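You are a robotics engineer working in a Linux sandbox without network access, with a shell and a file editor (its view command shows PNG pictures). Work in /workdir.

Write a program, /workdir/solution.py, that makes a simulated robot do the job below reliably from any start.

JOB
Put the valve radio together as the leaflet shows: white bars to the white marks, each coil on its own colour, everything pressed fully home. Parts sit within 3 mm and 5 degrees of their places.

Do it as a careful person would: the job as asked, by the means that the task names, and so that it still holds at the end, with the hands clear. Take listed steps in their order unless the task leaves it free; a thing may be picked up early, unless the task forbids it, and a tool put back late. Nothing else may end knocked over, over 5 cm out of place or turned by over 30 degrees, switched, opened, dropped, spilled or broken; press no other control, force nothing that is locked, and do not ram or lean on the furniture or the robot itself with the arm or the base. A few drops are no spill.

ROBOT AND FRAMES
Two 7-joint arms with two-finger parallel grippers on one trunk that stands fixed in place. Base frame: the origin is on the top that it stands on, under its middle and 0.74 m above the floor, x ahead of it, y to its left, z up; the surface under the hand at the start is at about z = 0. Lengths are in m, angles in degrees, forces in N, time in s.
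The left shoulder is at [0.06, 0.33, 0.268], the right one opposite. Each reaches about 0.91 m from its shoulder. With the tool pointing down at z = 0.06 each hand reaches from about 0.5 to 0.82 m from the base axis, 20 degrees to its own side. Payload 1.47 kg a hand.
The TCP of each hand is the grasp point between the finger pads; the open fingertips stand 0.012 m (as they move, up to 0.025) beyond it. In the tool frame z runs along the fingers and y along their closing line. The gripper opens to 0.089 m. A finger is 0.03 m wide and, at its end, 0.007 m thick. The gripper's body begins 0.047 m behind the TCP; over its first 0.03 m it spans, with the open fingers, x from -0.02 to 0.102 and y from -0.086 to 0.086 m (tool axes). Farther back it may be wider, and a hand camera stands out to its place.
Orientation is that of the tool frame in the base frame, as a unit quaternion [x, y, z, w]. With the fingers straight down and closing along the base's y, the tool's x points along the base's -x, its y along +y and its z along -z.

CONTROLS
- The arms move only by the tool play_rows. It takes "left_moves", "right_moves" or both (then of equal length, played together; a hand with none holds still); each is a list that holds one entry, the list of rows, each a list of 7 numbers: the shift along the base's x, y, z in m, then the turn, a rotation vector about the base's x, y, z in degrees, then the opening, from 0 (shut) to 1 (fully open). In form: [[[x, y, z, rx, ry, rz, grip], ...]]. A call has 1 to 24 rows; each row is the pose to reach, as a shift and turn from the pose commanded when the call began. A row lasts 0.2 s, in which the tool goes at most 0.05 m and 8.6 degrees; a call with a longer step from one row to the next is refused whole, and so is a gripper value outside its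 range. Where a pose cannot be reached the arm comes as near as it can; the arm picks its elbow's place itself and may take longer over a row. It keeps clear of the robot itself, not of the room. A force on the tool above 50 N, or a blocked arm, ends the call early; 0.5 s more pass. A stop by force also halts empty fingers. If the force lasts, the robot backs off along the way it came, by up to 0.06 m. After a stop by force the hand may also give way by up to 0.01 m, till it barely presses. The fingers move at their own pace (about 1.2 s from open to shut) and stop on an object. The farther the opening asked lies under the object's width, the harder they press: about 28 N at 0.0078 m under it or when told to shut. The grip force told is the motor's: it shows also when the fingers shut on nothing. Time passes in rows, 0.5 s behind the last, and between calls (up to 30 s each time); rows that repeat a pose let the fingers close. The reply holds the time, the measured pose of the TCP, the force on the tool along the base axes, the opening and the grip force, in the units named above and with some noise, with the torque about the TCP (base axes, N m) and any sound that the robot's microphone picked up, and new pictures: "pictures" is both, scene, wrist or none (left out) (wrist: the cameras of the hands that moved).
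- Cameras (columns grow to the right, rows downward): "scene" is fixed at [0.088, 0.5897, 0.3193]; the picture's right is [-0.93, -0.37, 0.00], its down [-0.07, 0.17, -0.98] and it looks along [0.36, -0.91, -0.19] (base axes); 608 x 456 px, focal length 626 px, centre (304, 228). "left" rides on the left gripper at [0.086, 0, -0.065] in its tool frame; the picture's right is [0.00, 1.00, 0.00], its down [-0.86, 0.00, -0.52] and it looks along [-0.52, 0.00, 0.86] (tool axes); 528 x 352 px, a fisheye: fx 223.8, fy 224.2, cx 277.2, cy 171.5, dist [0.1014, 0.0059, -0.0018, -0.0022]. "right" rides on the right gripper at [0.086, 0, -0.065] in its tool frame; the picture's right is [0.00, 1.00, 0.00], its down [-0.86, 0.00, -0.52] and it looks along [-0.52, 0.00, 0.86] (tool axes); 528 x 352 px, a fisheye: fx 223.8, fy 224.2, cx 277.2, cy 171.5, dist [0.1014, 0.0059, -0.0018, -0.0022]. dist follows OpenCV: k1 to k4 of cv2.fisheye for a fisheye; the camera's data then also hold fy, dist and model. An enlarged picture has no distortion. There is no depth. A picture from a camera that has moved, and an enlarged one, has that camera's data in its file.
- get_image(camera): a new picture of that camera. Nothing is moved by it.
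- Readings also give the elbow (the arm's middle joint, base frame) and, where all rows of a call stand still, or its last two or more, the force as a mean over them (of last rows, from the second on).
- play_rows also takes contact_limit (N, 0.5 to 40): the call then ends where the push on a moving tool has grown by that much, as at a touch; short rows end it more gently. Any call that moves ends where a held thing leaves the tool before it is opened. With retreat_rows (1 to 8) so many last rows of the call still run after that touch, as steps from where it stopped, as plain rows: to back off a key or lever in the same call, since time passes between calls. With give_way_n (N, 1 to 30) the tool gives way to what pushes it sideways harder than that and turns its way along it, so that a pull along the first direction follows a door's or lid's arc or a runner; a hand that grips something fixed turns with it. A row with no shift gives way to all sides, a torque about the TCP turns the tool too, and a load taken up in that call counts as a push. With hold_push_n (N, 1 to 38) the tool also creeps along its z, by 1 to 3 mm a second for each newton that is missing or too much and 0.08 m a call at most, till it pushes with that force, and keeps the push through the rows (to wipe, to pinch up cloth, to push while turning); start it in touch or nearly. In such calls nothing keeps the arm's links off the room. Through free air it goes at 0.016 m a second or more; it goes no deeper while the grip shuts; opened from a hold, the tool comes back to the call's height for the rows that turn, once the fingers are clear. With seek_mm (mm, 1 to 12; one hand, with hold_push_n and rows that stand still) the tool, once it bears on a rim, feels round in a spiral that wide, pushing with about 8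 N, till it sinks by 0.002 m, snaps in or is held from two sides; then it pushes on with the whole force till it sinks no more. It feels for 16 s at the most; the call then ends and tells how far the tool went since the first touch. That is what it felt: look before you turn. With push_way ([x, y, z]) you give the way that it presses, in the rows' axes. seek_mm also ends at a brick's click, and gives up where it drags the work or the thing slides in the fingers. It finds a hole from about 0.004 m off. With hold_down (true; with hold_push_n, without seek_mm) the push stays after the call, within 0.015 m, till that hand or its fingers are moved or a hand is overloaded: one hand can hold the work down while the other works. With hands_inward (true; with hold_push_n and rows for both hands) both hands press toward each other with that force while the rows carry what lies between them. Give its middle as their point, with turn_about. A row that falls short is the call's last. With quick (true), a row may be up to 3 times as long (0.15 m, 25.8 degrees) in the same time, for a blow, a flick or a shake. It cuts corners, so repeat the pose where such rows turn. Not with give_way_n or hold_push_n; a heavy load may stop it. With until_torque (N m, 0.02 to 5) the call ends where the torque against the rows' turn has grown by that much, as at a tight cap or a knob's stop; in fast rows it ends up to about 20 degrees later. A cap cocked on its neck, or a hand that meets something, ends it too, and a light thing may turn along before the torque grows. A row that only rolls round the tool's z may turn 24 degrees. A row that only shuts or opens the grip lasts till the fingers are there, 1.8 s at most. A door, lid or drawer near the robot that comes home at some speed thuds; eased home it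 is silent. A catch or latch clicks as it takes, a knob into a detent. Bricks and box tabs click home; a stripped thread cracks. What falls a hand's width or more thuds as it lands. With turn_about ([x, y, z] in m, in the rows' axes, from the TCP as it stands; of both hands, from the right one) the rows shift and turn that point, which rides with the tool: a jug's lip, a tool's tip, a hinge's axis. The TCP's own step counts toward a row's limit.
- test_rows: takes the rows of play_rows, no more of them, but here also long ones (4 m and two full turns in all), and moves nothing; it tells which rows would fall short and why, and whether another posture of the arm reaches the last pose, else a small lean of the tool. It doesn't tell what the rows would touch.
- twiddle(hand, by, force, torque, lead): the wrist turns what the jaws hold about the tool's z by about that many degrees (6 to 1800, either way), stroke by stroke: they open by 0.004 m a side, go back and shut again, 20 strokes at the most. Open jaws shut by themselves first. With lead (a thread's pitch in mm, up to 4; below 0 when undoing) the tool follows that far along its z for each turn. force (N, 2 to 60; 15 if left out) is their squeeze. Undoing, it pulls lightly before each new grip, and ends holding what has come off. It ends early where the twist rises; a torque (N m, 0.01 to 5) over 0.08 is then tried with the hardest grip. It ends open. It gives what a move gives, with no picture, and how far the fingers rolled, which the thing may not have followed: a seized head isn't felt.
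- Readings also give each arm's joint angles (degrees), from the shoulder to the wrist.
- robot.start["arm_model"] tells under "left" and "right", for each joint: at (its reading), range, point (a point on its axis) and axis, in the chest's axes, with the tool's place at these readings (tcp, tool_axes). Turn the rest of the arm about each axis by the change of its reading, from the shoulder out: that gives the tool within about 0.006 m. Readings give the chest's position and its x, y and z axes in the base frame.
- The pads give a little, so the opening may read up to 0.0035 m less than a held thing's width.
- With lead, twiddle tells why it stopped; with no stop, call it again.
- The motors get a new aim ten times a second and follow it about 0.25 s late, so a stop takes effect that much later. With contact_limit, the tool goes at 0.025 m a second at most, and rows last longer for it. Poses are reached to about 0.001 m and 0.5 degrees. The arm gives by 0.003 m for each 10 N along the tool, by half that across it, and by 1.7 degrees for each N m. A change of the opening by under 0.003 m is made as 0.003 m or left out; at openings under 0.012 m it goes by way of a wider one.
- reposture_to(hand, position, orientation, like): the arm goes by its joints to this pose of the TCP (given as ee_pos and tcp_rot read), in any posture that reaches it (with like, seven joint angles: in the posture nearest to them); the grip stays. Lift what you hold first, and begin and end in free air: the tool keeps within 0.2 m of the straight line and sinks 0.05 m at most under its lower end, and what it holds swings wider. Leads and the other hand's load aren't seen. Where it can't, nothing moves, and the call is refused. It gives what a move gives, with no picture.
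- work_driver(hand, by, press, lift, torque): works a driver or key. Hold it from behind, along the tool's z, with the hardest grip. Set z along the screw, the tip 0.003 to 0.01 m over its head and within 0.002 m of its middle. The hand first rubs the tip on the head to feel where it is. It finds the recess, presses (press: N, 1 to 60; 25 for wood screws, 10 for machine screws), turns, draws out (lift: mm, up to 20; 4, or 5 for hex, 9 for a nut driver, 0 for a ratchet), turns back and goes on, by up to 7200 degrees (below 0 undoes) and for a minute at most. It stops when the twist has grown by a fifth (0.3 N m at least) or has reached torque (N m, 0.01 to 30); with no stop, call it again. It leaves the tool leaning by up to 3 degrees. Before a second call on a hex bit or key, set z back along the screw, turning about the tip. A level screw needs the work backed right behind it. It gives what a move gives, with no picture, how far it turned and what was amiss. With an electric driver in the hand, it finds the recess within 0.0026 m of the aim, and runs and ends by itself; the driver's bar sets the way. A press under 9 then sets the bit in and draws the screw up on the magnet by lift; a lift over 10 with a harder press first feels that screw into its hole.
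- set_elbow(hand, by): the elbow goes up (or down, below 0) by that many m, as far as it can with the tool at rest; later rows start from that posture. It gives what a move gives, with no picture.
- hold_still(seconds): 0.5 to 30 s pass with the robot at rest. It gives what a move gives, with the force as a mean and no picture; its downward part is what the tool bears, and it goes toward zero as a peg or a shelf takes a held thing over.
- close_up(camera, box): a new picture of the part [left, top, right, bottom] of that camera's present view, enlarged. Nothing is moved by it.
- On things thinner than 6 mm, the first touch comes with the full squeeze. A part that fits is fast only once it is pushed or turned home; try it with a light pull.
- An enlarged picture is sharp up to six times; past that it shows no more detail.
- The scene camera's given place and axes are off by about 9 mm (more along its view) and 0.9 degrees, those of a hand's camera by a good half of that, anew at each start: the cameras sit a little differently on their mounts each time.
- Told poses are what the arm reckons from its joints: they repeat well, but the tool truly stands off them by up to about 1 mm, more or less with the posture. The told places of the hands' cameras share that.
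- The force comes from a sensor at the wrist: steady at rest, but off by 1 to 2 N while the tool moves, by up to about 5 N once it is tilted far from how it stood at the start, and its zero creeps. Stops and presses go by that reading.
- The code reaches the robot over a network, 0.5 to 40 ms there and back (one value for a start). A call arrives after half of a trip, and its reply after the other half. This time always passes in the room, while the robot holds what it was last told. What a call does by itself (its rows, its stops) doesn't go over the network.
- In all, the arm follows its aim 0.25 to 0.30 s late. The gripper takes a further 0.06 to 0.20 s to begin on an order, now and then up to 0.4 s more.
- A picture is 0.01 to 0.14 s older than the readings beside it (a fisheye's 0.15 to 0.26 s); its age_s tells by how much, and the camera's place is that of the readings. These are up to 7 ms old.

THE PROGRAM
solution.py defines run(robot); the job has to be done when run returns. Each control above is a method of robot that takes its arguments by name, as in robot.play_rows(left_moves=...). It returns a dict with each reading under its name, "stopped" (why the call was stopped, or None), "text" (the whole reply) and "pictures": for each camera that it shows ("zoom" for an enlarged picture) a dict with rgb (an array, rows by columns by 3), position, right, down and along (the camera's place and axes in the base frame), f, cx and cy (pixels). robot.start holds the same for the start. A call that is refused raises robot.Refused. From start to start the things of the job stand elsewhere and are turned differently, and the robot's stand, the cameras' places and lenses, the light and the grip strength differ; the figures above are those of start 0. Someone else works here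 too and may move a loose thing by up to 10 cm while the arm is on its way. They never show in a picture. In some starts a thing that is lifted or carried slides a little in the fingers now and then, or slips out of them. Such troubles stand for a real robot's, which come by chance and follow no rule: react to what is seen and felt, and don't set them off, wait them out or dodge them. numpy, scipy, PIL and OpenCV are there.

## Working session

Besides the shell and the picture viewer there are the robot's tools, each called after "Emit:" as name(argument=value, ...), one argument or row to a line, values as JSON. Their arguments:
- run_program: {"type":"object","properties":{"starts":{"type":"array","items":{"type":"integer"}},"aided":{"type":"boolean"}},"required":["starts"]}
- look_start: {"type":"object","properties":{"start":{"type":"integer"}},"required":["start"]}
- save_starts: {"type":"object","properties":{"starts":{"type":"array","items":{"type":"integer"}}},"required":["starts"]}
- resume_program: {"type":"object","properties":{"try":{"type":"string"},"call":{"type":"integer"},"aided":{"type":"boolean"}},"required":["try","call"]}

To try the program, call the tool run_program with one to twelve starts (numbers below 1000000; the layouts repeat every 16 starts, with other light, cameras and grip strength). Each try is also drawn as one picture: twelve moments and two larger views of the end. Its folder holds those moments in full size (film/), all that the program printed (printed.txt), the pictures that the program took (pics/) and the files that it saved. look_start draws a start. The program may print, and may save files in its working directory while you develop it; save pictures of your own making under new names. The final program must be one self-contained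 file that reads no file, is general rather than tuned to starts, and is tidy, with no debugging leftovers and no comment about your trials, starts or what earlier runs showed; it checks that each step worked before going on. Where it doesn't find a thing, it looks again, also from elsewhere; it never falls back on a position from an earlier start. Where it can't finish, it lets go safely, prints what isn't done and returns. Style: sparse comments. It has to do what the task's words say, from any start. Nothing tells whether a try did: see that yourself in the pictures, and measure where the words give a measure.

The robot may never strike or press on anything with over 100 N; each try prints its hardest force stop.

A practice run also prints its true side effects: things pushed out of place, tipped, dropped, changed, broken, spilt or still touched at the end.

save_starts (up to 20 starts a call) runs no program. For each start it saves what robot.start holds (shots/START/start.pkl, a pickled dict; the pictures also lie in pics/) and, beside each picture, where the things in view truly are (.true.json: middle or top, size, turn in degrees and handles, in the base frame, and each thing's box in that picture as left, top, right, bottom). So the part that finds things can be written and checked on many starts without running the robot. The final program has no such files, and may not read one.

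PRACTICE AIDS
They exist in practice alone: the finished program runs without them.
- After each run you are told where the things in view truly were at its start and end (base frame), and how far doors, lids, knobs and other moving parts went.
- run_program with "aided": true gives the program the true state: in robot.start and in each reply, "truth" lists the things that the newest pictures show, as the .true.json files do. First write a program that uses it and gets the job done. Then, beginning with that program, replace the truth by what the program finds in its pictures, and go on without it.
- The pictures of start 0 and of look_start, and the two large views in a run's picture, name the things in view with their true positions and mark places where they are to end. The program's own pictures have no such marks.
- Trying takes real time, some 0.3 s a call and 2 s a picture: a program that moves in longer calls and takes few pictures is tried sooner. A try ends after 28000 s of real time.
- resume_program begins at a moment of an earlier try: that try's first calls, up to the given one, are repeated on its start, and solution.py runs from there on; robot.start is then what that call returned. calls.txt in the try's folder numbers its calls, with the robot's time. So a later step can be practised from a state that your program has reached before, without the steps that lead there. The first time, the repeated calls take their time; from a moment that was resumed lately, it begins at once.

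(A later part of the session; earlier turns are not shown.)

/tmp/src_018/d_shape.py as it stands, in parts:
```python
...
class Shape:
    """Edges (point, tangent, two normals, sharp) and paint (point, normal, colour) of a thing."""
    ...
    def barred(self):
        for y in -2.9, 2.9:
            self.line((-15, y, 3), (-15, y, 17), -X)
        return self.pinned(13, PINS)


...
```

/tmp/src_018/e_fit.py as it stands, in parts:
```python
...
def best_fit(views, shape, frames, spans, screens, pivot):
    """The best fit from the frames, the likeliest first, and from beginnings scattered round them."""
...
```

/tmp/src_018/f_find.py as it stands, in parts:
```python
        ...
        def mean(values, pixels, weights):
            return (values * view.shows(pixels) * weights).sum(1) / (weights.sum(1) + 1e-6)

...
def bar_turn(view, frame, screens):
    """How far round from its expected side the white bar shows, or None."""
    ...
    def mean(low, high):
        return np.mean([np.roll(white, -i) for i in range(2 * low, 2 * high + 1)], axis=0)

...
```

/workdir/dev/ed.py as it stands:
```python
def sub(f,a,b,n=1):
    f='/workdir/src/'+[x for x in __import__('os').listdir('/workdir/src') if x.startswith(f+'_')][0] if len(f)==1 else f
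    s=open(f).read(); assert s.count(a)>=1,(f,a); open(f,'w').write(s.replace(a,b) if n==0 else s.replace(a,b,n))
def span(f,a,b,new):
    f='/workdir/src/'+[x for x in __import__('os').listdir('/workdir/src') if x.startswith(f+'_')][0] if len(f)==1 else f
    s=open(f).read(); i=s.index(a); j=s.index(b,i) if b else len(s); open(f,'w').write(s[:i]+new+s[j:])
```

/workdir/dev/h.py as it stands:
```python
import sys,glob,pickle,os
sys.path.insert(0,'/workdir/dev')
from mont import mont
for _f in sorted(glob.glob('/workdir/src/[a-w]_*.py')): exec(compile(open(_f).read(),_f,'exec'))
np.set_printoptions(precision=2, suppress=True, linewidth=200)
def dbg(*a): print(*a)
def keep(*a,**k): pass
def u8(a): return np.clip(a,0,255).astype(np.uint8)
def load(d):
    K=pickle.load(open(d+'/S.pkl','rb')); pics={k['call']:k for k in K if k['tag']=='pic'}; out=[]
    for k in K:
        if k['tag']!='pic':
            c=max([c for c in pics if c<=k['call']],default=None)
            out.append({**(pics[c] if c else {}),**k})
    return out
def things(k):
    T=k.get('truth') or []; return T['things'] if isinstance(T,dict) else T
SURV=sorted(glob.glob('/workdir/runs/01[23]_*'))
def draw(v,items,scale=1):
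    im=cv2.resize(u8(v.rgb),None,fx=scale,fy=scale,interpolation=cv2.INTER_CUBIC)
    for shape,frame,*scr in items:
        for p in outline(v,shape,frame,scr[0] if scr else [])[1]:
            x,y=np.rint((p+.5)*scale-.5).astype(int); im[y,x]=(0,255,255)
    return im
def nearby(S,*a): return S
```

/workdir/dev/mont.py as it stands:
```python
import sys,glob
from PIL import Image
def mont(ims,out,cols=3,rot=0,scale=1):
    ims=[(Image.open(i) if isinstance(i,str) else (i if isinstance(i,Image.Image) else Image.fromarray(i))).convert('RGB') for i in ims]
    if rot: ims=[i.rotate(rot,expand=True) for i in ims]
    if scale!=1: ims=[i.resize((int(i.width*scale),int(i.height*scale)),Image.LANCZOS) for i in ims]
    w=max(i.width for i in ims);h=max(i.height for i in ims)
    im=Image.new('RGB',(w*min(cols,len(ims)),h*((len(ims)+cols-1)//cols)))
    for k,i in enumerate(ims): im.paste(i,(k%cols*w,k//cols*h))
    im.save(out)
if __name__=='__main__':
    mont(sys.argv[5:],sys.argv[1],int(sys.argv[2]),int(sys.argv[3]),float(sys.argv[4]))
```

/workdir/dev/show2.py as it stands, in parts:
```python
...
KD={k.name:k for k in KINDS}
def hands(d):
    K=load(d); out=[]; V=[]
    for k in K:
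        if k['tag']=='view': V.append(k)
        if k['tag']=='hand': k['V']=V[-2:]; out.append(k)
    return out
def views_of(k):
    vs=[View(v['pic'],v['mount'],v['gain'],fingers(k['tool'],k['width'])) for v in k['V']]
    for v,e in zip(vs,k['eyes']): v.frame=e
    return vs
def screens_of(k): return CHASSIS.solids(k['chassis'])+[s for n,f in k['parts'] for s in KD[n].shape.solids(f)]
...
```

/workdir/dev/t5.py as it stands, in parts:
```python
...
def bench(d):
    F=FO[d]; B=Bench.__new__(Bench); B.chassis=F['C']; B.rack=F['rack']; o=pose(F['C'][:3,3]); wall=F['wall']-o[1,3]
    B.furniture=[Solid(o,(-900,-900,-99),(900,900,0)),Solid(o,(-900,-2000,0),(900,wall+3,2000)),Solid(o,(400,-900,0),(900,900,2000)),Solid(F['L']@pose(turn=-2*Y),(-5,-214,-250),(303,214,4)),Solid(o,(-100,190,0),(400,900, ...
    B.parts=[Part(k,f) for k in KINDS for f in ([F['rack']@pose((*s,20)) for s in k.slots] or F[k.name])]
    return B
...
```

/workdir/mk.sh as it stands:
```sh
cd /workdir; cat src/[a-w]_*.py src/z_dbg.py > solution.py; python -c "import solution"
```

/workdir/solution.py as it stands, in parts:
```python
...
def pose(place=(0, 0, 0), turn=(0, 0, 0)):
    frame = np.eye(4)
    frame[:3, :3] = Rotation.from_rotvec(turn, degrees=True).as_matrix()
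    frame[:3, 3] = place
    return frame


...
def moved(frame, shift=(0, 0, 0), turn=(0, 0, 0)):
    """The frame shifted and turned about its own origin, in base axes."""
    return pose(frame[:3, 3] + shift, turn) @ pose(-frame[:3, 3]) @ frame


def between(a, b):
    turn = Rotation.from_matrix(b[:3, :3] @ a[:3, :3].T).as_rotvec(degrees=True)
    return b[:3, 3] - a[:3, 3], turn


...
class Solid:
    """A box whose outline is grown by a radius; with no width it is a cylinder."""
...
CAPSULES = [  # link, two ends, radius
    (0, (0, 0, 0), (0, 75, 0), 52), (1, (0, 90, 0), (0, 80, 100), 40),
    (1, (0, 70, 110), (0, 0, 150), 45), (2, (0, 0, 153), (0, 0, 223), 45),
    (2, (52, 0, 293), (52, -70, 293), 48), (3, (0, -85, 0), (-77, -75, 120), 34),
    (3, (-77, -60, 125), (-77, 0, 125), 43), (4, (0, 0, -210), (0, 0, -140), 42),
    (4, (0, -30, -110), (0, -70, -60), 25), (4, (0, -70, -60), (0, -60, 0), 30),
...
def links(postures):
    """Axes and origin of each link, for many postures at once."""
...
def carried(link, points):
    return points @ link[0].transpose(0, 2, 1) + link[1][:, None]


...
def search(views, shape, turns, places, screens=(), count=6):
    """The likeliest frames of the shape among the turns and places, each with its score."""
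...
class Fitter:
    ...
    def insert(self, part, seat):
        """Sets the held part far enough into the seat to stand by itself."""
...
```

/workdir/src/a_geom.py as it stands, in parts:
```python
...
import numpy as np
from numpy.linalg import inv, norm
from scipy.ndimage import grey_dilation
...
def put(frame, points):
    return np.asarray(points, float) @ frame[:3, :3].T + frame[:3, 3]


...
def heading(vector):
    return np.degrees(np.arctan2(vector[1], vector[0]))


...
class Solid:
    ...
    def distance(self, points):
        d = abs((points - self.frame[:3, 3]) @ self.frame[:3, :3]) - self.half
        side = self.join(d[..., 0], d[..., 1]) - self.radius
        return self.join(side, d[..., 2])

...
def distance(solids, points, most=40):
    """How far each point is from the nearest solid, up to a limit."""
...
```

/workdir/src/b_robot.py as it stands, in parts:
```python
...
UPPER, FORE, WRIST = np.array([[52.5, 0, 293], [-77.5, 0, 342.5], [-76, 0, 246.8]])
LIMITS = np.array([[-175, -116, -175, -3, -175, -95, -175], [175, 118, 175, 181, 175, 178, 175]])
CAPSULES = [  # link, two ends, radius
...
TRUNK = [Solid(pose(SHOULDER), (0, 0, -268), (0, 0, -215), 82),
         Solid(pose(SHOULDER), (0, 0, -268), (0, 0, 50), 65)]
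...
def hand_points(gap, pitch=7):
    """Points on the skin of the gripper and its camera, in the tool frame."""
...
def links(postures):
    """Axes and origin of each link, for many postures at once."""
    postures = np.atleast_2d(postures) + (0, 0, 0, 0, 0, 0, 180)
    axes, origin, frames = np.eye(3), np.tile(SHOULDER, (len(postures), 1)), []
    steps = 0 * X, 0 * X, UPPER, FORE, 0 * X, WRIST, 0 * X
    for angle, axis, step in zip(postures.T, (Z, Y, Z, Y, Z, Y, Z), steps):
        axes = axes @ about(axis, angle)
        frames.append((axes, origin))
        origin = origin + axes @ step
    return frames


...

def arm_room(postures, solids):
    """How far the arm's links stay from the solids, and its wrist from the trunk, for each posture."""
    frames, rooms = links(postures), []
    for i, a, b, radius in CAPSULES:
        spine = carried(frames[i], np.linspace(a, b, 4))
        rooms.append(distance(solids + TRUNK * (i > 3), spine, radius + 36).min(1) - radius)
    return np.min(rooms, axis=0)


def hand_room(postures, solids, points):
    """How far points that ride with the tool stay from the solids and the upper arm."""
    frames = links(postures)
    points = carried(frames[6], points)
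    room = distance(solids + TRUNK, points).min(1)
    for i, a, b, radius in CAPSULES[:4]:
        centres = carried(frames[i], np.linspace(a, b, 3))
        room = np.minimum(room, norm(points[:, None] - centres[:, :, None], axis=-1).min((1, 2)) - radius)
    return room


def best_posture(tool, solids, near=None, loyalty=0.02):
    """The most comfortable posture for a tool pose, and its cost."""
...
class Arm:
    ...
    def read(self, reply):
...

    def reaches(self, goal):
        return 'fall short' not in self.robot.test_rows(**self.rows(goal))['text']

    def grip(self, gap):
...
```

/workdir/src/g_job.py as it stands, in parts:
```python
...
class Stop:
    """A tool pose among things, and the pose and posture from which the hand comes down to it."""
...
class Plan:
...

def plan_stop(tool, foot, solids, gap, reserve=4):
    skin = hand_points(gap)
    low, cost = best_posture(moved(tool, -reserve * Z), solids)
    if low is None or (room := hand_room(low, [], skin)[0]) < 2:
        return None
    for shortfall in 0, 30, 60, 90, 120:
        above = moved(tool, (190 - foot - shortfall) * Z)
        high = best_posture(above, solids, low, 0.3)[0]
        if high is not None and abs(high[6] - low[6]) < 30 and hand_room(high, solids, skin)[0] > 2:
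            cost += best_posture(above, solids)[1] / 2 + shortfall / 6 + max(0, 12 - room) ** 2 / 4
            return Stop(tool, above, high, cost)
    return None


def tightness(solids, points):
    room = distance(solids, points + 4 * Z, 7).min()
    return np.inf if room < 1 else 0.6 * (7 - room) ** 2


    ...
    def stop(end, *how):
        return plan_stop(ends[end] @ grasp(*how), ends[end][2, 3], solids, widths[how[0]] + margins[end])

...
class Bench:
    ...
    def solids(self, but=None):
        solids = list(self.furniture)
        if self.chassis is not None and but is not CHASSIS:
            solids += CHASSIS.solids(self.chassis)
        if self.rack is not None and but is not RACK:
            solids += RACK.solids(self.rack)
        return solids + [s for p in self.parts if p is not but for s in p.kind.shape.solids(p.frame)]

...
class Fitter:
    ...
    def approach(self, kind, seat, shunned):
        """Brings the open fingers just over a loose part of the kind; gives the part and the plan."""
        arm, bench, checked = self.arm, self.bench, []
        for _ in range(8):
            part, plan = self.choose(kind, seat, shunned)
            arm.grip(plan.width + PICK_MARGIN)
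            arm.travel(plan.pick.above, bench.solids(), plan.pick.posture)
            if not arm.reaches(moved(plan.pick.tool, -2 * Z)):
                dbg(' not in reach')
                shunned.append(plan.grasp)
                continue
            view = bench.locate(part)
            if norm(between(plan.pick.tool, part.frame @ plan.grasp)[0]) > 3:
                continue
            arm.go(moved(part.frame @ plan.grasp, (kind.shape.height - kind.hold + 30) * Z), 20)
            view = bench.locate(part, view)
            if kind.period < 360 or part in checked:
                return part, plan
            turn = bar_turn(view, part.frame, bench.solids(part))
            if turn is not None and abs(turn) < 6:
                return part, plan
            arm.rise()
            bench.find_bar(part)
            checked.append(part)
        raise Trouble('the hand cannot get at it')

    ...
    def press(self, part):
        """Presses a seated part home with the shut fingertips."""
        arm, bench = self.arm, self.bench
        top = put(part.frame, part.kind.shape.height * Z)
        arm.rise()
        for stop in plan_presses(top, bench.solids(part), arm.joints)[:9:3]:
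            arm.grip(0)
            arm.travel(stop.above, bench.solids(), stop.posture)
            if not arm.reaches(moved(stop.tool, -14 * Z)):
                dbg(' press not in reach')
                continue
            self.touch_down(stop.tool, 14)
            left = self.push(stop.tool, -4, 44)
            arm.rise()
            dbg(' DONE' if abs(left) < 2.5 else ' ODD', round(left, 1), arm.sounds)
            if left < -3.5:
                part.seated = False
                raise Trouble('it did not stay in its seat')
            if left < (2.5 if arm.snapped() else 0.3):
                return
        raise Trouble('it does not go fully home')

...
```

View /workdir/runs/019_start42/film.png

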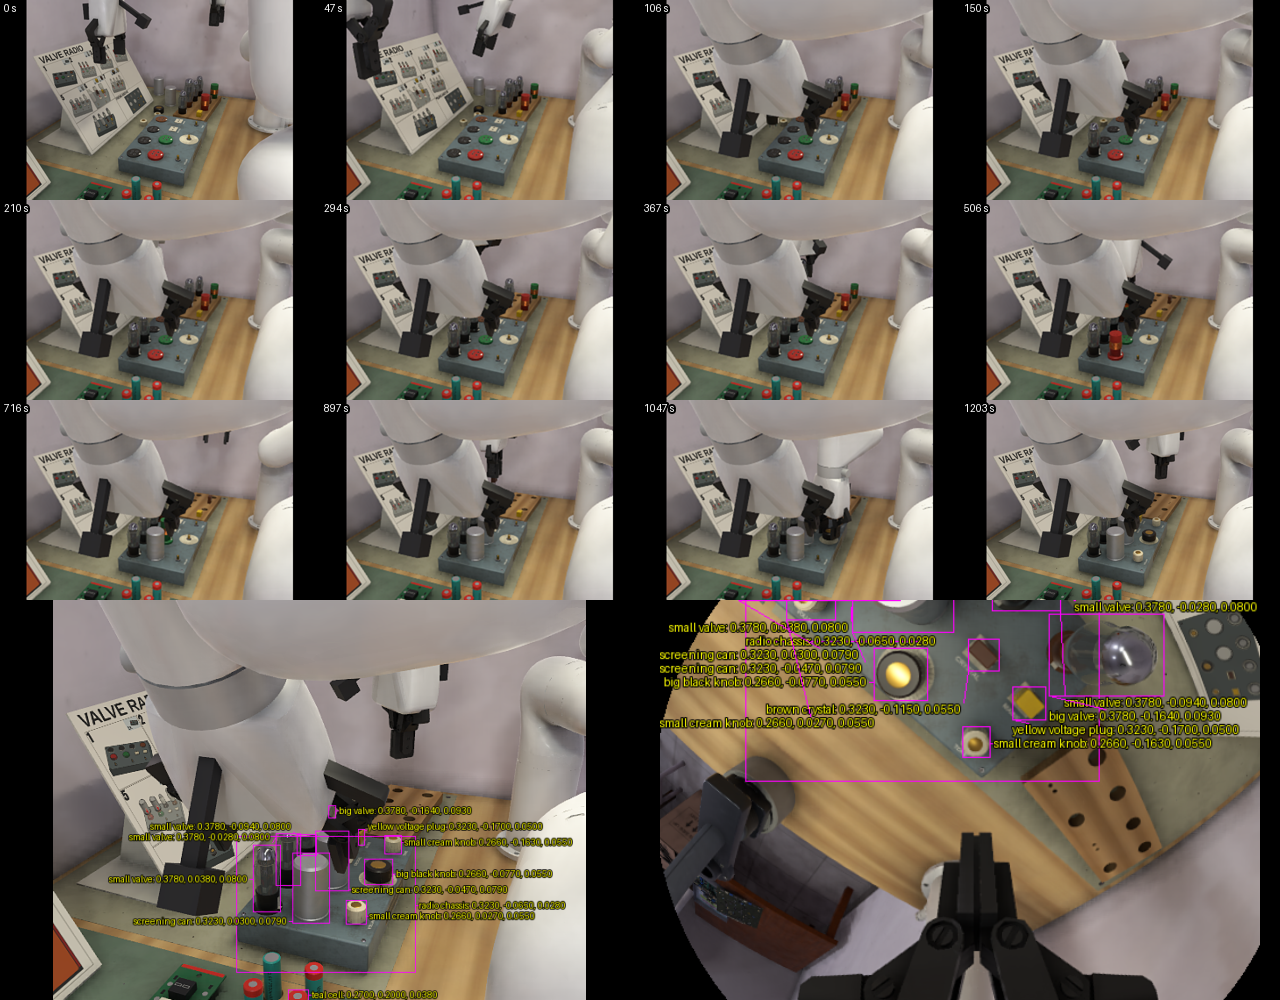

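```bash
cd /workdir && cat > dev/drift.py <<'EOF'
import re, glob, sys
sys.path.insert(0,'/workdir')
from solution import *
import solution as S
rows=[]
for f in sorted(glob.glob('runs/01[89]_*/detail.txt')):
    prev=None
    for l in open(f):
        m=re.search(r'joint angles=(\[.*?\])',l)
        if not m: continue
        q=np.array(eval(m.group(1)))
        if 'play_rows' in l and 'right_moves' in l and prev is not None:
            a,b=links(prev)[6][1][0],links(q)[6][1][0]
            if norm(a-b)>40: rows.append((prev,q,f))
        prev=q
print(len(rows))
def toolof(q):
    A,p=links(q)[6]; T=np.eye(4); T[:3,:3]=A[0]; T[:3,3]=p[0]; return T
def jac(q):
    fr=links(q); p=fr[6][1][0]
    J=np.zeros((6,7))
    for i,ax in enumerate((Z,Y,Z,Y,Z,Y,Z)):
        w=fr[i][0][0]@ax
        J[:3,i]=np.cross(w,p-fr[i][1][0])*np.pi/180; J[3:,i]=w
    return J
def sim(q,goal,W,n=8):
    q=q.astype(float).copy(); a=toolof(q); s,t=between(a,goal)
    for k in list(range(1,n+1))+[n]:
        g=moved(a,s*k/n,t*k/n); e=np.concatenate(between(toolof(q),g))
        J=jac(q)*W
        q+=W*np.linalg.lstsq(J,e,rcond=None)[0]
    return q
if __name__=='__main__':
    sel=rows[::3]
    E=[]
    for a,b,f in sel:
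        p=sim(a,toolof(b),np.ones(7))
        E.append((abs(p-b).max(), norm(links(p)[3][1]-links(b)[3][1])))
    E=np.array(E); print(np.percentile(E,[50,90,99,100],axis=0))
    for i in np.argsort(-E[:,1])[:12]:
        a,b,f=sel[i]; print(f[5:17],a,b,sim(a,toolof(b),np.ones(7)).round(1),E[i].round())
    wall=[Solid(pose(),(-900,-2000,0),(900,-543,2000))]
    for q in [-73.7, 13.9, 59.5, 127.6, -24.1, 46.4, -88.7],[-68.4,14.3,53.8,128.3,-24.9,44,-88],[-76.1, 10.0, 61.9, 126.4, -18.8, 49.0, -92.7]:
        fr=links(np.array(q))
        print([round(float(carried(fr[i],np.linspace(a,b,4))[...,1].min()-r)) for i,a,b,r in CAPSULES])
EOF
python dev/drift.py; grep '^wall' runs/019_start42/log.txt
```

```text
2163
[[ 0.39  0.57]
 [ 0.94  2.34]
 [ 2.63  4.4 ]
 [ 5.18 21.46]]
019_start55/ [125.4 -12.6 -74.3 117.7   3.   68.2 -99.5] [ 140.6  -10.1  -91.2  123.8    5.6   59.  -103.3] [ 142.3   -5.7  -94.1  123.7   10.6   59.6 -107.2] [ 5. 21.]
019_start54/ [126.  -12.2 -74.9 117.4   3.2  68.1 -99.8] [ 140.2   -9.8  -90.9  124.1    5.9   58.6 -103.9] [ 141.4   -6.   -93.   124.    10.2   59.1 -107.3] [ 4. 18.]
019_start47/ [-45.8  -6.5  23.7 149.5 -11.7  38.3 -73. ] [-46.2 -23.6  22.3 134.2  -1.2  68.5 -85.2] [-43.2 -23.1  19.8 134.2  -2.4  68.5 -84.1] [3. 6.]
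018_start40/ [ -28.3  -17.2    5.   158.7   -5.6   37.1 -100.4] [ -29.1  -32.2    5.5  142.8   -2.    67.8 -105. ] [ -27.   -32.1    3.8  142.8   -3.    67.8 -104.1] [2. 6.]
019_start55/ [ 29.7   6.4  20.4 115.9  -3.   59.1 -89. ] [ 25.1  12.3  25.1 121.   -6.7  49.  -86.4] [ 30.1  11.9  19.9 121.   -5.2  48.9 -87.5] [5. 5.]
018_start34/ [ 31.4   6.   18.6 116.3  -2.5  58.5 -88.7] [ 27.2  11.7  22.8 122.1  -6.5  47.3 -85.9] [ 31.8  11.4  18.1 122.1  -5.1  47.2 -86.9] [5. 5.]
018_start43/ [-95.3 -19.   19.9 165.4  -0.2  67.  -11.5] [-95.4 -39.   16.6 150.7  -0.1 100.7 -18.7] [-94.  -38.7  15.4 150.7  -0.5 100.7 -17.9] [1. 5.]
019_start42/ [ 45.6 -16.2   5.6 157.    2.4  39.  -10.9] [ 47.5 -28.8   3.  146.1   1.6  62.6 -10.6] [ 45.7 -28.9   4.6 146.1   2.5  62.6 -11.4] [2. 4.]
018_start37/ [ -34.6  -36.     2.1  172.7   -4.8   41.2 -112.8] [ -34.6  -49.7    2.3  153.2   -2.8   74.3 -115.9] [ -33.6  -49.7    1.5  153.2   -3.4   74.3 -115.2] [1. 4.]
019_start62/ [-99.4 -19.   25.  163.7  -3.3  67.1 -17.3] [-96.3 -37.7  18.8 149.9  -3.1  98.3 -25.5] [-97.5 -38.   19.8 149.9  -2.7  98.3 -26.1] [1. 4.]
018_start36/ [-59.2 -35.6   7.7 174.2   2.9  45.7 150.2] [-58.6 -51.1   4.6 155.4   1.   80.  149.3] [-59.5 -51.2   5.3 155.4   1.5  80.  148.7] [1. 4.]
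019_start47/ [ 140.4   -9.3  -91.   123.9    6.5   58.7 -103.2] [ 157.4  -18.5 -107.3  127.9   -4.2   49.6  -96.8] [ 158.1  -17.8 -108.1  127.9   -3.2   49.6  -97.5] [1. 4.]
[-382, -371, -410, -426, -524, -545, -540, -485, -541, -546, -539, -491, -498]
[-382, -364, -409, -426, -524, -545, -540, -485, -541, -546, -539, -491, -498]
[-382, -368, -400, -413, -507, -530, -525, -474, -534, -539, -535, -490, -499]
wall -486.0 leaflet 0.598575259741796 [ 502.77 -170.24    0.  ]
wall -478.00000000000006 leaflet 0.7682040607868783 [ 499.96 -176.26    0.05]
```

```bash
cd /workdir && cp -r src src_019 && cat dev/ed.py && cat > /tmp/e1.py <<'EOF'
exec(open('dev/ed.py').read())
sub('b','''LIMITS = np.array(''','''JOINT_AXES = np.array([Z, Y, Z, Y, Z, Y, Z])
LIMITS = np.array(''')
sub('b','zip(postures.T, (Z, Y, Z, Y, Z, Y, Z), steps)','zip(postures.T, JOINT_AXES, steps)')
span('b','def arm_room(','def hand_room(','''def follow(posture, goal):
    """The postures that the arm takes by itself on a straight way to the goal."""
    postures, tool = [posture], pose()
    for share in 1 / 4, 1 / 3, 1 / 2, 1:
        axes, origins = (np.concatenate(column) for column in zip(*links(postures[-1])))
        pivots = np.einsum('nij,nj->ni', axes, JOINT_AXES)
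        motions = np.c_[np.radians(np.cross(pivots, origins[6] - origins)), pivots]
        tool[:3] = np.c_[axes[6], origins[6]]
        postures.append(postures[-1] + share * np.concatenate(between(tool, goal)) @ pinv(motions))
    return np.array(postures)


def arm_room(postures, solids, trunk=TRUNK):
    """How far the arm's links stay from the solids, and its wrist from the trunk, for each posture."""
    frames, rooms = links(postures), []
    for i, a, b, radius in CAPSULES:
        spine = carried(frames[i], np.linspace(a, b, 4))
        rooms.append(distance(solids + trunk * (i > 3), spine, radius + 36).min(1) - radius)
    return np.min(rooms, axis=0)


''')
sub('a','from numpy.linalg import inv, norm','from numpy.linalg import inv, norm, pinv')
sub('b','''    def reaches(self, goal):
        return 'fall short' not in self.robot.test_rows(**self.rows(goal))['text']
''','''    def reaches(self, goal, solids):
        dbg('  room', arm_room(follow(self.joints, goal), solids, []).round())
        return (arm_room(follow(self.joints, goal), solids, []).min() > 8
                and 'fall short' not in self.robot.test_rows(**self.rows(goal))['text'])
''')
span('g','def plan_stop(','def tightness(','''def plan_stop(tool, foot, solids, gap, reserve=4):
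    skin, bottom = hand_points(gap), moved(tool, -reserve * Z)
    low, cost = best_posture(bottom, solids)
    if low is None or (room := hand_room(low, [], skin)[0]) < 2:
        return None
    for shortfall in 0, 30, 60, 90, 120:
        above = moved(tool, (190 - foot - shortfall) * Z)
        high = best_posture(above, solids, low, 0.3)[0]
        if high is not None and abs(high[6] - low[6]) < 30 and hand_room(high, solids, skin)[0] > 2:
            elbow_room = arm_room(follow(high, bottom), solids, []).min()
            cost += best_posture(above, solids)[1] / 2 + shortfall / 6
            cost += max(0, 12 - room) ** 2 / 4 + (36 - elbow_room) ** 2 / 30
            return Stop(tool, above, high, cost) if elbow_room > 14 else None
    return None


''')
sub('g','arm.reaches(moved(plan.pick.tool, -2 * Z))','arm.reaches(moved(plan.pick.tool, -2 * Z), bench.solids())')
sub('g','arm.reaches(moved(stop.tool, -14 * Z))','arm.reaches(moved(stop.tool, -14 * Z), bench.solids())')
EOF
python /tmp/e1.py && sh mk.sh && grep -n 'def hand_room' -B3 -A3 src/b_robot.py && cat dev/t4.py && time python dev/t4.py | cut -c1-220
```

```text
def sub(f,a,b,n=1):
    f='/workdir/src/'+[x for x in __import__('os').listdir('/workdir/src') if x.startswith(f+'_')][0] if len(f)==1 else f
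    s=open(f).read(); assert s.count(a)>=1,(f,a); open(f,'w').write(s.replace(a,b) if n==0 else s.replace(a,b,n))
def span(f,a,b,new):
    f='/workdir/src/'+[x for x in __import__('os').listdir('/workdir/src') if x.startswith(f+'_')][0] if len(f)==1 else f
    s=open(f).read(); i=s.index(a); j=s.index(b,i) if b else len(s); open(f,'w').write(s[:i]+new+s[j:])
112-    return np.min(rooms, axis=0)
113-
114-
115:def hand_room(postures, solids, points):
116-    """How far points that ride with the tool stay from the solids and the upper arm."""
117-    frames = links(postures)
118-    points = carried(frames[6], points)
exec(open('dev/h.py').read())
import time
from multiprocessing import Pool
FO=pickle.load(open('dev/found.pkl','rb'))
def one(d):
    global dbg
    out=[]; dbg=lambda *a: out.append(' '.join(map(str,a)))
    F=FO[d]; B=Bench.__new__(Bench); B.chassis=F['C']; B.rack=F['rack']; o=pose(F['C'][:3,3]); wall=F['wall']-o[1,3]
    B.furniture=[Solid(o,(-900,-900,-99),(900,900,0)),Solid(o,(-900,-2000,0),(900,wall+3,2000)),Solid(o,(400,-900,0),(900,900,2000)),Solid(F['L']@pose(turn=-2*Y),(-5,-214,-250),(303,214,4)),Solid(o,(-100,190,0),(400,900,110))]
    B.parts=[Part(k,f) for k in KINDS for f in ([F['rack']@pose((*s,20)) for s in k.slots] or F[k.name])]
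    res=[]; t0=time.time()
    for k in KINDS:
        for s in k.seats:
            seat=B.chassis@pose(s); P={p:plan_grasp(k,p.frame,seat,B.solids(p),[]) for p in B.parts if p.kind is k and not p.seated}
            p,pl=min(P.items(),key=lambda i:i[1].cost)
            if pl.pick:
                if pl.cost>18: res.append(k.name+pl.info[4:].split('lift')[0])
                st=plan_presses(put(seat,k.shape.height*Z),B.solids(p),pl.place.posture)[0]
                if st.cost>8 or lean(st.tool)<178: res.append(f'press {k.name} {st.cost:.0f} {180-lean(st.tool):.0f}')
            else: res.append(k.name+' FAIL')
            p.frame,p.seated=seat,True
    return d[-2:]+f' {time.time()-t0:.0f}s '+' | '.join(res)
if __name__=='__main__':
    for r in Pool(2).map(one,SURV): print(r)
17 17s press plug 3 10
19 24s small valve (0, 40, 0) 0 cost 33 tight 5 0 stops 5 4  | press plug 18 0 | press black knob 1 10 | press cream knob 1 15
16 17s press plug 7 5
20 16s press plug 1 10
21 23s plug (-180, -25, -7) 0 cost 26 tight 0 0 stops 1 6  | press plug 7 5 | cream knob (-130, -15, 0) -80 cost 19 tight 12 0 stops 1 0 
22 12s press plug 7 5
23 13s press plug 7 5
24 16s press plug 7 5
25 13s press plug 7 5
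26 16s press plug 7 5
27 27s small valve (90, -15, 0) 90 cost 50 tight 17 0 stops 18 0  | press plug 20 0 | press black knob 1 10 | press cream knob 1 15
29 12s press plug 7 5
30 23s small valve (80, -10, 0) 80 cost 45 tight 2 0 stops 31 0  | press plug 19 0 | press black knob 1 10 | press cream knob 1 15
31 14s press plug 7 5
real	2m14.000s
user	3m57.452s
sys	0m0.249s
```

```bash
cd /workdir && cat dev/t9.py; cat dev/hs.py; cat dev/h.py; python dev/hs.py 019 | cut -c1-200 | head -50
```

```text
exec(open('dev/show2.py').read().split("if __name")[0])
from multiprocessing import Pool
import time,re
if not os.path.exists('dev/hands18.pkl'):
    R=[]
    for d in sorted(glob.glob('runs/018_*')):
        if os.path.exists(d+'/S.pkl') and '36' not in d:
            for i,k in enumerate(hands(d)):
                kind=KD[k['kind']]; c=put(k['frame'],(kind.shape.height-(kind.stroke if kind.period else 0))/2*Z)
                t=min(things(k),key=lambda t:norm(np.multiply(t['centre'],1000)-c))
                if norm(np.multiply(t['centre'],1000)-c)<10: k['tr']=t; k['txt']=f'{d[14:]}:{i}'; R.append(k)
    pickle.dump(R,open('dev/hands18.pkl','wb'))
R=pickle.load(open('dev/hands18.pkl','rb'))
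def shrink(k,pxmm):
    vs=views_of(k); v=vs[0]; s=pxmm/(v.picture['f']/norm(v.frame[:3,3]-k['frame'][:3,3]))
    if s<1:
        p=dict(v.picture); n=int(p['rgb'].shape[0]*s); s=n/p['rgb'].shape[0]; p['rgb']=cv2.resize(p['rgb'],None,fx=s,fy=s,interpolation=cv2.INTER_AREA)
        for a in('f','fy','cx','cy'):
            if a in p: p[a]=p[a]*s
        w=View(p,pose(),k['V'][0]['gain'],v.screens); w.frame=v.frame; vs[0]=w
    return vs
def one(a):
    global POWER
    i,POWER,pxmm=a
    k=R[i]; kind=KD[k['kind']]; vs=shrink(k,pxmm); S=nearby(screens_of(k),k['frame'])
    f0=k['tool']@k['hold']
    frame,q=best_fit(vs,kind.shape,[moved(f0,-s*Z) for s in (0,6)],(3,1.5,5,3,6,4*bool(kind.period)),S,k['tool']@pose(kind.depth*Z))
    tr=k['tr']; c=put(frame,(kind.shape.height-(kind.stroke if kind.period else 0))/2*Z)
    ch=k['chassis'][:3,3]; off=ch-np.array([round((ch[0]-23)/50)*50+23,round((ch[1]+15)/50)*50-15,0])
    e=c-off-np.multiply(tr['centre'],1000); ray=unit(c-vs[0].frame[:3,3])
    return [*e,e@ray,(heading(frame[:,0])+90-tr['yaw']+90)%180-90 if kind.period else 0,lean(frame)-tr['tilt'],q]
if __name__=='__main__':
    P=Pool(2)
    for opt in eval(sys.argv[2]):
        print(opt)
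        for name in sys.argv[1].split(','):
            I=[i for i,k in enumerate(R) if name in k['kind']]; t=time.time()
            o=np.array(P.map(one,[(i,*opt) for i in I])); print(' ',name,len(I),'rms',np.sqrt((o**2).mean(0))[:6],'ray',o[:,3].mean().round(2),'maxxy',norm(o[:,:2],axis=1).max().round(1),'q',o[:,6].min().round(2),o[:,6].mean().round(2),round(time.time()-t))
exec(open('dev/show2.py').read().split("if __name")[0])
import re
def lite(d):
    return [{a:b for a,b in k.items() if a not in('pic','V')} for k in hands(d)]
for d in sorted(glob.glob(f'runs/{sys.argv[1]}_*')):
    if not os.path.exists(d+'/S.pkl'): continue
    out=[]; E=[]
    for i,k in enumerate(lite(d)):
        kind=KD[k['kind']]; sh,tu=between(k['hold'],inv(k['tool'])@k['frame'])
        c=put(k['frame'],(kind.shape.height-(kind.stroke if kind.period else 0))/2*Z)
        T=things(k); t=min(T,key=lambda t:norm(np.multiply(t['centre'],1000)-c)) if T else None
        e=c-np.multiply(t['centre'],1000) if t else 0*c
        if norm(e)>25: e=0*e
        else: E.append(e)
        if norm(sh)>3 or norm(tu)>4 or norm(e[:2])>1.9: out.append(re.sub(' +',' ',f"  {i} {k['kind']} {sh.round(1)} {tu.round(1)} err {e.round(1)}"))
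    print(d[5:],np.mean(E,0).round(1),np.std(E,0).round(1)); [print(o) for o in out]
import sys,glob,pickle,os
sys.path.insert(0,'/workdir/dev')
from mont import mont
for _f in sorted(glob.glob('/workdir/src/[a-w]_*.py')): exec(compile(open(_f).read(),_f,'exec'))
np.set_printoptions(precision=2, suppress=True, linewidth=200)
def dbg(*a): print(*a)
def keep(*a,**k): pass
def u8(a): return np.clip(a,0,255).astype(np.uint8)
def load(d):
    K=pickle.load(open(d+'/S.pkl','rb')); pics={k['call']:k for k in K if k['tag']=='pic'}; out=[]
    for k in K:
        if k['tag']!='pic':
            c=max([c for c in pics if c<=k['call']],default=None)
            out.append({**(pics[c] if c else {}),**k})
    return out
def things(k):
    T=k.get('truth') or []; return T['things'] if isinstance(T,dict) else T
SURV=sorted(glob.glob('/workdir/runs/01[23]_*'))
def draw(v,items,scale=1):
    im=cv2.resize(u8(v.rgb),None,fx=scale,fy=scale,interpolation=cv2.INTER_CUBIC)
    for shape,frame,*scr in items:
        for p in outline(v,shape,frame,scr[0] if scr else [])[1]:
            x,y=np.rint((p+.5)*scale-.5).astype(int); im[y,x]=(0,255,255)
    return im
def nearby(S,*a): return S
019_start42 [-0.3 -0.1 -0.2] [0.5 0.4 0.4]
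019_start44 [ 0.2 -0.2 -0.1] [0.4 0.3 0.4]
 6 green coil [-1.1 0.2 4. ] [-0.2 0.2 -0. ] err [-0.4 -0.7 -0.3]
 11 plug [1.5 0.5 4.2] [ 0.4 -0.7 0.4] err [ 0.5 0.2 -0.5]
019_start45 [ 0.   0.2 -0.2] [0.4 0.5 0.3]
 5 green coil [-0.8 0.2 0.3] [-0.9 0. 5.7] err [ 0.1 -0. 0. ]
 7 can [-3. 0.1 4.4] [-0. -1.5 -0. ] err [-0.1 0.1 -0.7]
019_start47 [ 0.  -0.1 -0.5] [0.3 0.4 0.3]
 12 cream knob [-2.7 0.2 5.4] [-0.3 0.1 0. ] err [-0.3 -0.4 -0.9]
019_start48 [-0.1  0.2  0. ] [0.4 0.4 0.3]
019_start51 [-0.1 -0.1 -0.2] [0.4 0.3 0.4]
019_start52 [0.3 0.2 0.1] [0.4 0.4 0.3]
 6 green coil [-0.1 -0.3 -0.2] [ 0.2 -0.3 9.2] err [0.5 0.4 0.2]
019_start53 [ 0.4  0.1 -0.4] [0.4 0.3 0.3]
019_start54 [ 0.4  0.2 -0.1] [0.4 0.5 0.4]
019_start55 [-0.4  0.2 -0.3] [0.3 0.3 0.4]
019_start59 [ 0.3 -0.3 -0.3] [0.4 0.4 0.3]
019_start62 [-0.3  0.2 -0. ] [0.5 0.4 0.3]
 4 red coil [ 0.2 -0. -0.3] [-1. -0.4 -6.2] err [-1.1 0.4 0.2]
 7 green coil [ 0. -0.4 0. ] [ 1.6 0.4 -3.9] err [-0.4 0.2 0.3]
```

```bash
cd /workdir && cat dev/show4.py; grep -c 'bar from' runs/019*/log.txt | tr '\n' ' '; grep -h 'bar from' runs/019*/log.txt | tr '\n' ';' | cut -c1-1500
```

```text
exec(open('dev/show2.py').read().split("if __name")[0])
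ims=[]
for a in sys.argv[1:]:
    d,i=a.split(':'); H=hands('runs/'+d)
    for i in i.split(','):
        k=H[int(i)]; ims+=[crop(v,k,k['frame'],330)[:,:330] for v in views_of(k)]
tiles(ims,4)
runs/019_start42/log.txt:2 runs/019_start44/log.txt:10 runs/019_start45/log.txt:6 runs/019_start47/log.txt:2 runs/019_start48/log.txt:0 runs/019_start51/log.txt:4 runs/019_start52/log.txt:1 runs/019_start53/log.txt:27 runs/019_start54/log.txt:5 runs/019_start55/log.txt:0 runs/019_start59/log.txt:4 runs/019_start62/log.txt:9  bar from 35 -2.5; bar from 35 0.0; bar from 35 None; bar from -35 1.0; bar from 35 None; bar from -35 2.0; bar from 35 2.0; bar from -35 None; bar from 100 None; bar from -100 None; bar from 160 None; bar from -160 None; bar from 35 None; bar from -35 None; bar from 100 None; bar from -100 None; bar from 160 None; bar from -160 None; bar from 35 2.0; bar from 35 1.5; bar from 35 0.5; bar from 35 2.5; bar from 35 None; bar from -35 -0.5; bar from 35 2.0; bar from 35 None; bar from -35 None; bar from 100 None; bar from -100 None; bar from 160 None; bar from -160 None; bar from 35 None; bar from -35 None; bar from 100 None; bar from -100 None; bar from 160 None; bar from -160 None; bar from -35 None; bar from 100 None; bar from -100 None; bar from 160 None; bar from -160 None; bar from 35 None; bar from -35 None; bar from 100 None; bar from -100 None; bar from 160 None; bar from -160 None; bar from 100 None; bar from -100 None; bar from 160 None; bar from -160 None; bar from 35 1.5; bar from -35 None; bar from -100 None; bar from 160 None; bar from -160 None; bar from 35 1.5; bar from 35 -2.0; bar from 35 None; bar from -35 -0.5; bar from 35 None; bar from -35 None; bar from 100 None; bar from -100 None; bar from 160 None; bar from -160 None; bar from 35 -1.0; bar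 from 35 None; bar from -35 -1.0;
```

```bash
cd /workdir && sed -n 1,40p dev/show2.py | cut -c1-260; cat > dev/t10.py <<'EOF'
exec(open('dev/show2.py').read().split("if __name")[0])
R=[]
for d in sorted(glob.glob('runs/01[89]_*')):
    if os.path.exists(d+'/S.pkl') and '36' not in d:
        for i,k in enumerate(hands(d)):
            kind=KD[k['kind']]
            if kind.period!=360: continue
            c=put(k['frame'],(kind.shape.height-kind.stroke)/2*Z)
            t=min(things(k),key=lambda t:norm(np.multiply(t['centre'],1000)-c))
            if norm(np.multiply(t['centre'],1000)-c)<10: k['tr']=t; k['txt']=f'{d[5:]}:{i}'; R.append(k)
pickle.dump(R,open('dev/keyed.pkl','wb'))
out=[]
for k in R:
    vs=views_of(k); S=screens_of(k)
    e=(heading(k['frame'][:,0])+90-k['tr']['yaw']+180)%360-180
    b=[bar_turn(v,k['frame'],S) for v in vs]
    b=[np.nan if x is None else x+e for x in b]
    out.append([e,*b])
    if abs(e)>2.2 or np.nanmax(np.abs(b+[0]))>3: print(k['txt'],k['kind'],np.round(out[-1],1),'grasp yaw',round(heading(-k['tool'][:,0])))
out=np.array(out); print(len(out),np.isnan(out).sum(0),np.nanmean(out,0),np.nanstd(out,0))
EOF
python dev/t10.py
```

```text
exec(open('dev/h.py').read())
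KD={k.name:k for k in KINDS}
def hands(d):
    K=load(d); out=[]; V=[]
    for k in K:
        if k['tag']=='view': V.append(k)
        if k['tag']=='hand': k['V']=V[-2:]; out.append(k)
    return out
def views_of(k):
    vs=[View(v['pic'],v['mount'],v['gain'],fingers(k['tool'],k['width'])) for v in k['V']]
    for v,e in zip(vs,k['eyes']): v.frame=e
    return vs
def screens_of(k): return CHASSIS.solids(k['chassis'])+[s for n,f in k['parts'] for s in KD[n].shape.solids(f)]
def tiles(ims,n,name='v/show.png'):
    h=max(i.shape[0] for i in ims); w=max(i.shape[1] for i in ims)
    out=np.zeros((h*-(-len(ims)//n),w*n,3),np.uint8)
    for j,im in enumerate(ims): out[j//n*h:j//n*h+im.shape[0],j%n*w:j%n*w+im.shape[1]]=im
    cv2.imwrite(name,out[...,::-1])
def crop(v,k,frame,H=520):
    sh=KD[k['kind']].shape; px=v.project(put(frame,sh.edges[:,0])); lo=(px.min(0)-14).clip(0).astype(int); hi=(px.max(0)+14).astype(int)
    s=H/(hi[1]-lo[1]); im=cv2.resize(u8(v.rgb)[lo[1]:hi[1],lo[0]:hi[0]],None,fx=s,fy=s,interpolation=cv2.INTER_CUBIC); im=u8(255*(im/255.)**.7)
    for p in outline(v,sh,frame,screens_of(k))[1]:
        x,y=np.rint((p-lo+.5)*s-.5).astype(int)
        if 0<=y<im.shape[0] and 0<=x<im.shape[1]: im[y,x]=(0,255,255)
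    return im
if __name__=='__main__':
    ims=[]
    for a in sys.argv[1:]:
        d,i=a.split(':'); H=hands('runs/'+d)
        for i in i.split(','):
            k=H[int(i)]; ims+=[crop(v,k,k['frame']) for v in views_of(k)]
    H=max(i.shape[0] for i in ims); cv2.imwrite('v/show.png',np.hstack([np.pad(i,((0,H-i.shape[0]),(0,0),(0,0))) for i in ims])[...,::-1])
018_start37:1 small valve [  -0.9 -179.9    nan] grasp yaw 120
018_start37:3 big valve [0.8 3.3 nan] grasp yaw -40
018_start43:3 big valve [-2.3 -1.8  nan] grasp yaw 40
018_start46:2 small valve [ -2.1 150.9   nan] grasp yaw 90
019_start44:2 small valve [-4. nan nan] grasp yaw -140
019_start44:3 small valve [-3.3  nan  nan] grasp yaw -136
019_start51:3 big valve [-2.4 -1.9  nan] grasp yaw 40
019_start52:5 green coil [ 8.6  0.1 -6.9] grasp yaw 0
019_start53:3 big valve [1.6 4.1 nan] grasp yaw -40
019_start54:3 big valve [2.4 2.9 nan] grasp yaw -40
019_start62:6 green coil [-7.3  nan  nan] grasp yaw 0
019_start62:7 green coil [-2.8  nan  nan] grasp yaw 0
136 [  0  27 135] [-0.27  0.02 -6.87] [ 1.41 22.51  0.  ]
```

```bash
cd /workdir && python dev/show4.py 019_start62:6,7 019_start52:5 019_start44:2 018_start37:1 018_start46:2; grep -B12 -A14 MISSED runs/019_start44/log.txt | cut -c1-190
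```

```text
 chassis [-0.25 -0.29] q0.80
 chassis [ 0.04 -0.08] q0.56
 in hand [-0.26 -0.18  0.4 ] [ 0.55 -0.15  3.92] q0.69 at [377.91 -94.38 129.61] -4.0 TRUTH small valve [378. -94. 164.] yaw 90.0 tilt 0
   push [-0.2   0.48 11.46] [-0.2  0.   0.4] 0
   push [ 0.1   0.78 11.46] [-1.5 -0.6  4.8] -108
   push [ 0.7   0.88 11.46] [-1.7 -0.4  8.2] -98
   push [ 0.8   0.98 11.46] [-1.7  0.   9.5] -87
   push [ 1.    1.08 11.26] [-0.8  0.3 10.4] -98
   push [ 1.1   0.88 11.06] [-0.4  1.  11.4] -97
   push [ 1.2   1.28 10.96] [ 0.3  0.5 12.9] -139
   push [ 0.5   1.28 10.66] [ 0.6  1.  13.2] -100
   push [ 0.9   0.78 10.56] [ 0.5  1.5 12.8] -98
 MISSED 10.558728217754066
 chassis [-0.27 -0.18] q0.79
 chassis [ 0.13 -0.05] q0.57
 in hand [ 2.42 -0.03 -0.84] [ 0.28  2.99 -1.  ] q0.71 at [379.97 -92.45 130.23] 0.7 TRUTH small valve [379. -94. 165.] yaw 94.0 tilt 3
   push [ 0.28 -0.01 11.4 ] [-0.2  0.1  0. ] 10
   push [ 0.78  0.09 11.3 ] [-0.3 -1.4  5.5] -62
   push [ 1.08  0.79 11.2 ] [-0.6  0.   8. ] -89
   push [ 1.08  0.79 11.2 ] [-0.8 -0.2 10.1] -79
   push [ 1.18  0.89 11.  ] [ 1.  -0.7 11.6] -114
   push [ 1.48  1.09 10.9 ] [ 1.   0.7 12.1] -131
   push [ 1.18  1.09 10.9 ] [ 1.1  0.4 12.7] -142
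   push [1.08 0.59 8.9 ] [ 1.1  1.  10.9] -80
   push [0.98 0.49 8.9 ] [ 0.9  0.8 10.9] -80
   push [ 0.08 -0.11  5.9 ] [ 1.5 -0.3  7.6] -93
  jump [378. -94. 214.] [ 39. -13.  -2. 133.  -1.  60.  -8.] [-2. -0.  2. -0.  0.  0. -0.]
```

View /workdir/v/show.png

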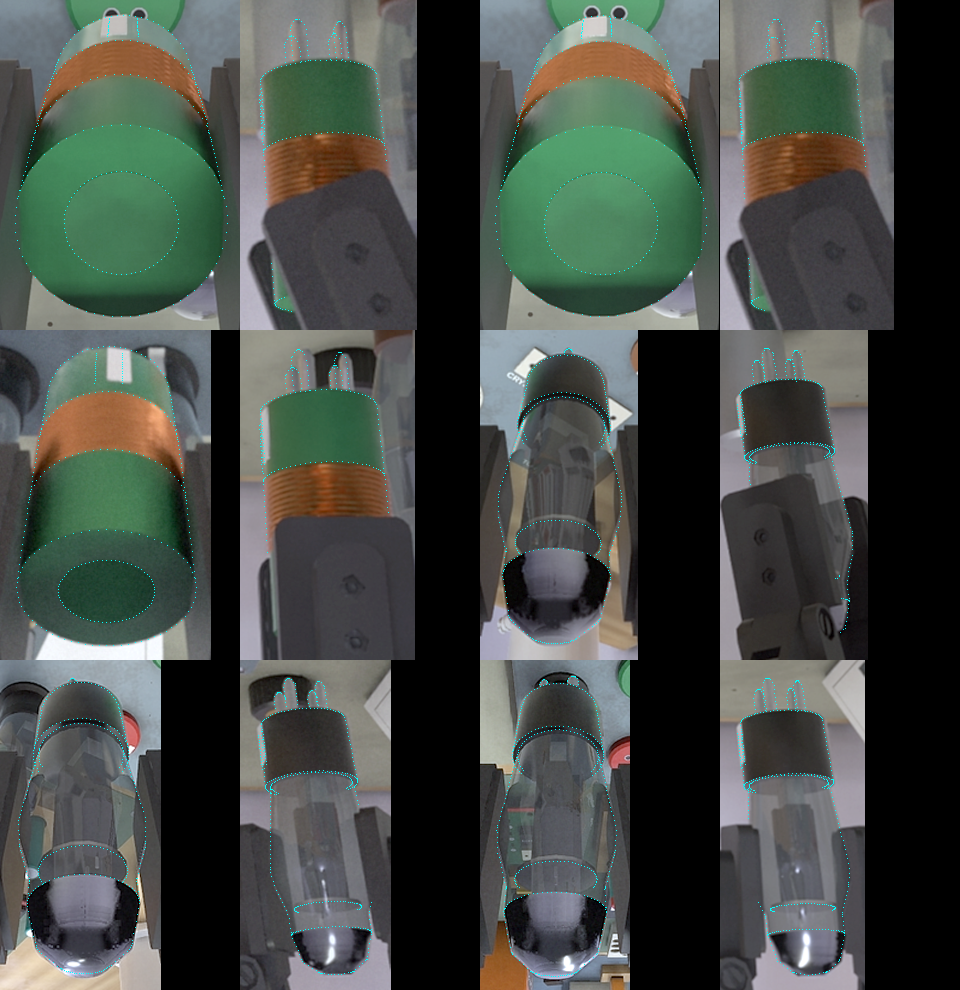

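```bash
cd /workdir && cat > dev/t11.py <<'EOF'
exec(open('dev/show2.py').read().split("if __name")[0])
from multiprocessing import Pool
R=pickle.load(open('dev/keyed.pkl','rb'))
def one(a):
    i,sp=a
    k=R[i]; kind=KD[k['kind']]; vs=views_of(k); S=screens_of(k)
    key=Shape(*kind.shape.blocks).barred()
    err=lambda f:(heading(f[:,0])+90-k['tr']['yaw']+180)%360-180
    f0=k['frame']@pose(turn=-err(k['frame'])*Z)
    o=[];Q=[]
    for d in (0,-9,9,-18,18):
        s=f0@pose(turn=d*Z)
        f,q=best_fit(vs,key,[s],sp,S,s); o.append(err(f)); Q.append(q)
    return [abs(heading(-k['tool'][:,0])),min(Q),*o]
if __name__=='__main__':
    P=Pool(2)
    for sp in eval(sys.argv[1]):
        o=np.array(P.map(one,[(i,sp) for i in range(len(R))])); b=o[:,0]>50
        print(sp,'seen',np.sqrt((o[~b,2:]**2).mean(0)),abs(o[~b,2:]).max(0),o[~b,1].min().round(2),'blind',b.sum(),np.sqrt((o[b,2:]**2).mean(0)),abs(o[b,2:]).max(0),o[b,1].min().round(2))
        for i in np.flatnonzero(abs(o[:,2:5]).max(1)>3.5)[:12]: print('  ',R[i]['txt'],R[i]['kind'],o[i].round(1))
EOF
time python dev/t11.py "[(0,0,0,0,0,12),(.5,.5,0,0,0,12)]"
```

```text
(0, 0, 0, 0, 0, 12) seen [ 0.88  0.87  3.16  8.67 16.73] [ 2.19  2.17 23.25 29.07 26.4 ] 0.18 blind 21 [1.47 1.48 1.45 1.53 8.99] [ 2.94  2.95  2.93  2.95 21.86] 0.2
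   018_start33:3 big valve [30.   0.4  1.7  1.7 23.2  1.6 23.2]
   019_start44:4 big valve [40.   0.3 -0.1 -0.2 22.9 -0.2 22.9]
(0.5, 0.5, 0, 0, 0, 12) seen [ 1.08  1.27  2.65  8.89 18.98] [ 2.74  5.53 22.55 25.44 41.92] 0.24 blind 21 [ 2.14  2.25  2.11  2.35 10.3 ] [ 4.46  4.89  4.02  5.03 32.45] 0.19
   018_start33:3 big valve [30.   0.4  1.1  0.9 22.6  0.5 22.8]
   018_start35:2 small valve [ 0.1  0.5 -2.2 -5.5 -2.3 -3.4 -2.4]
   018_start37:5 green coil [150.1   0.5   3.2   3.3   3.5   3.2   3.1]
   018_start40:2 small valve [99.7  0.4 -4.5 -4.9 -4.  -5.  -3.3]
   018_start41:2 small valve [70.1  0.3 -3.4 -3.8 -3.4 -4.2 32.5]
   019_start44:4 big valve [40.   0.3 -0.8 -1.5 13.2 -1.8 23.3]
real	3m44.705s
user	7m7.344s
sys	0m6.689s
```

```bash
cd /workdir && sed -i 's/f,q=best_fit(vs,key,\[s\],sp,S,s)/f,q=max((fit(vs,key,s@pose(turn=t*Z),sp,S) for t in range(-18,19,6)),key=lambda r:r[1]); f,q=fit(vs,key,f,sp,S)/; s/for d in (0,-9,9,-18,18)/for d in (0,-9,10,20)/' dev/t11.py && time python dev/t11.py "[(0,0,0,0,0,6)]"
```

```text
(0, 0, 0, 0, 0, 6) seen [0.87 0.87 0.87 0.88] [2.11 1.97 2.13 2.18] 0.29 blind 21 [1.49 1.44 1.44 1.4 ] [2.96 2.88 2.88 2.91] 0.43
real	3m0.668s
user	5m46.981s
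sys	0m3.713s
```

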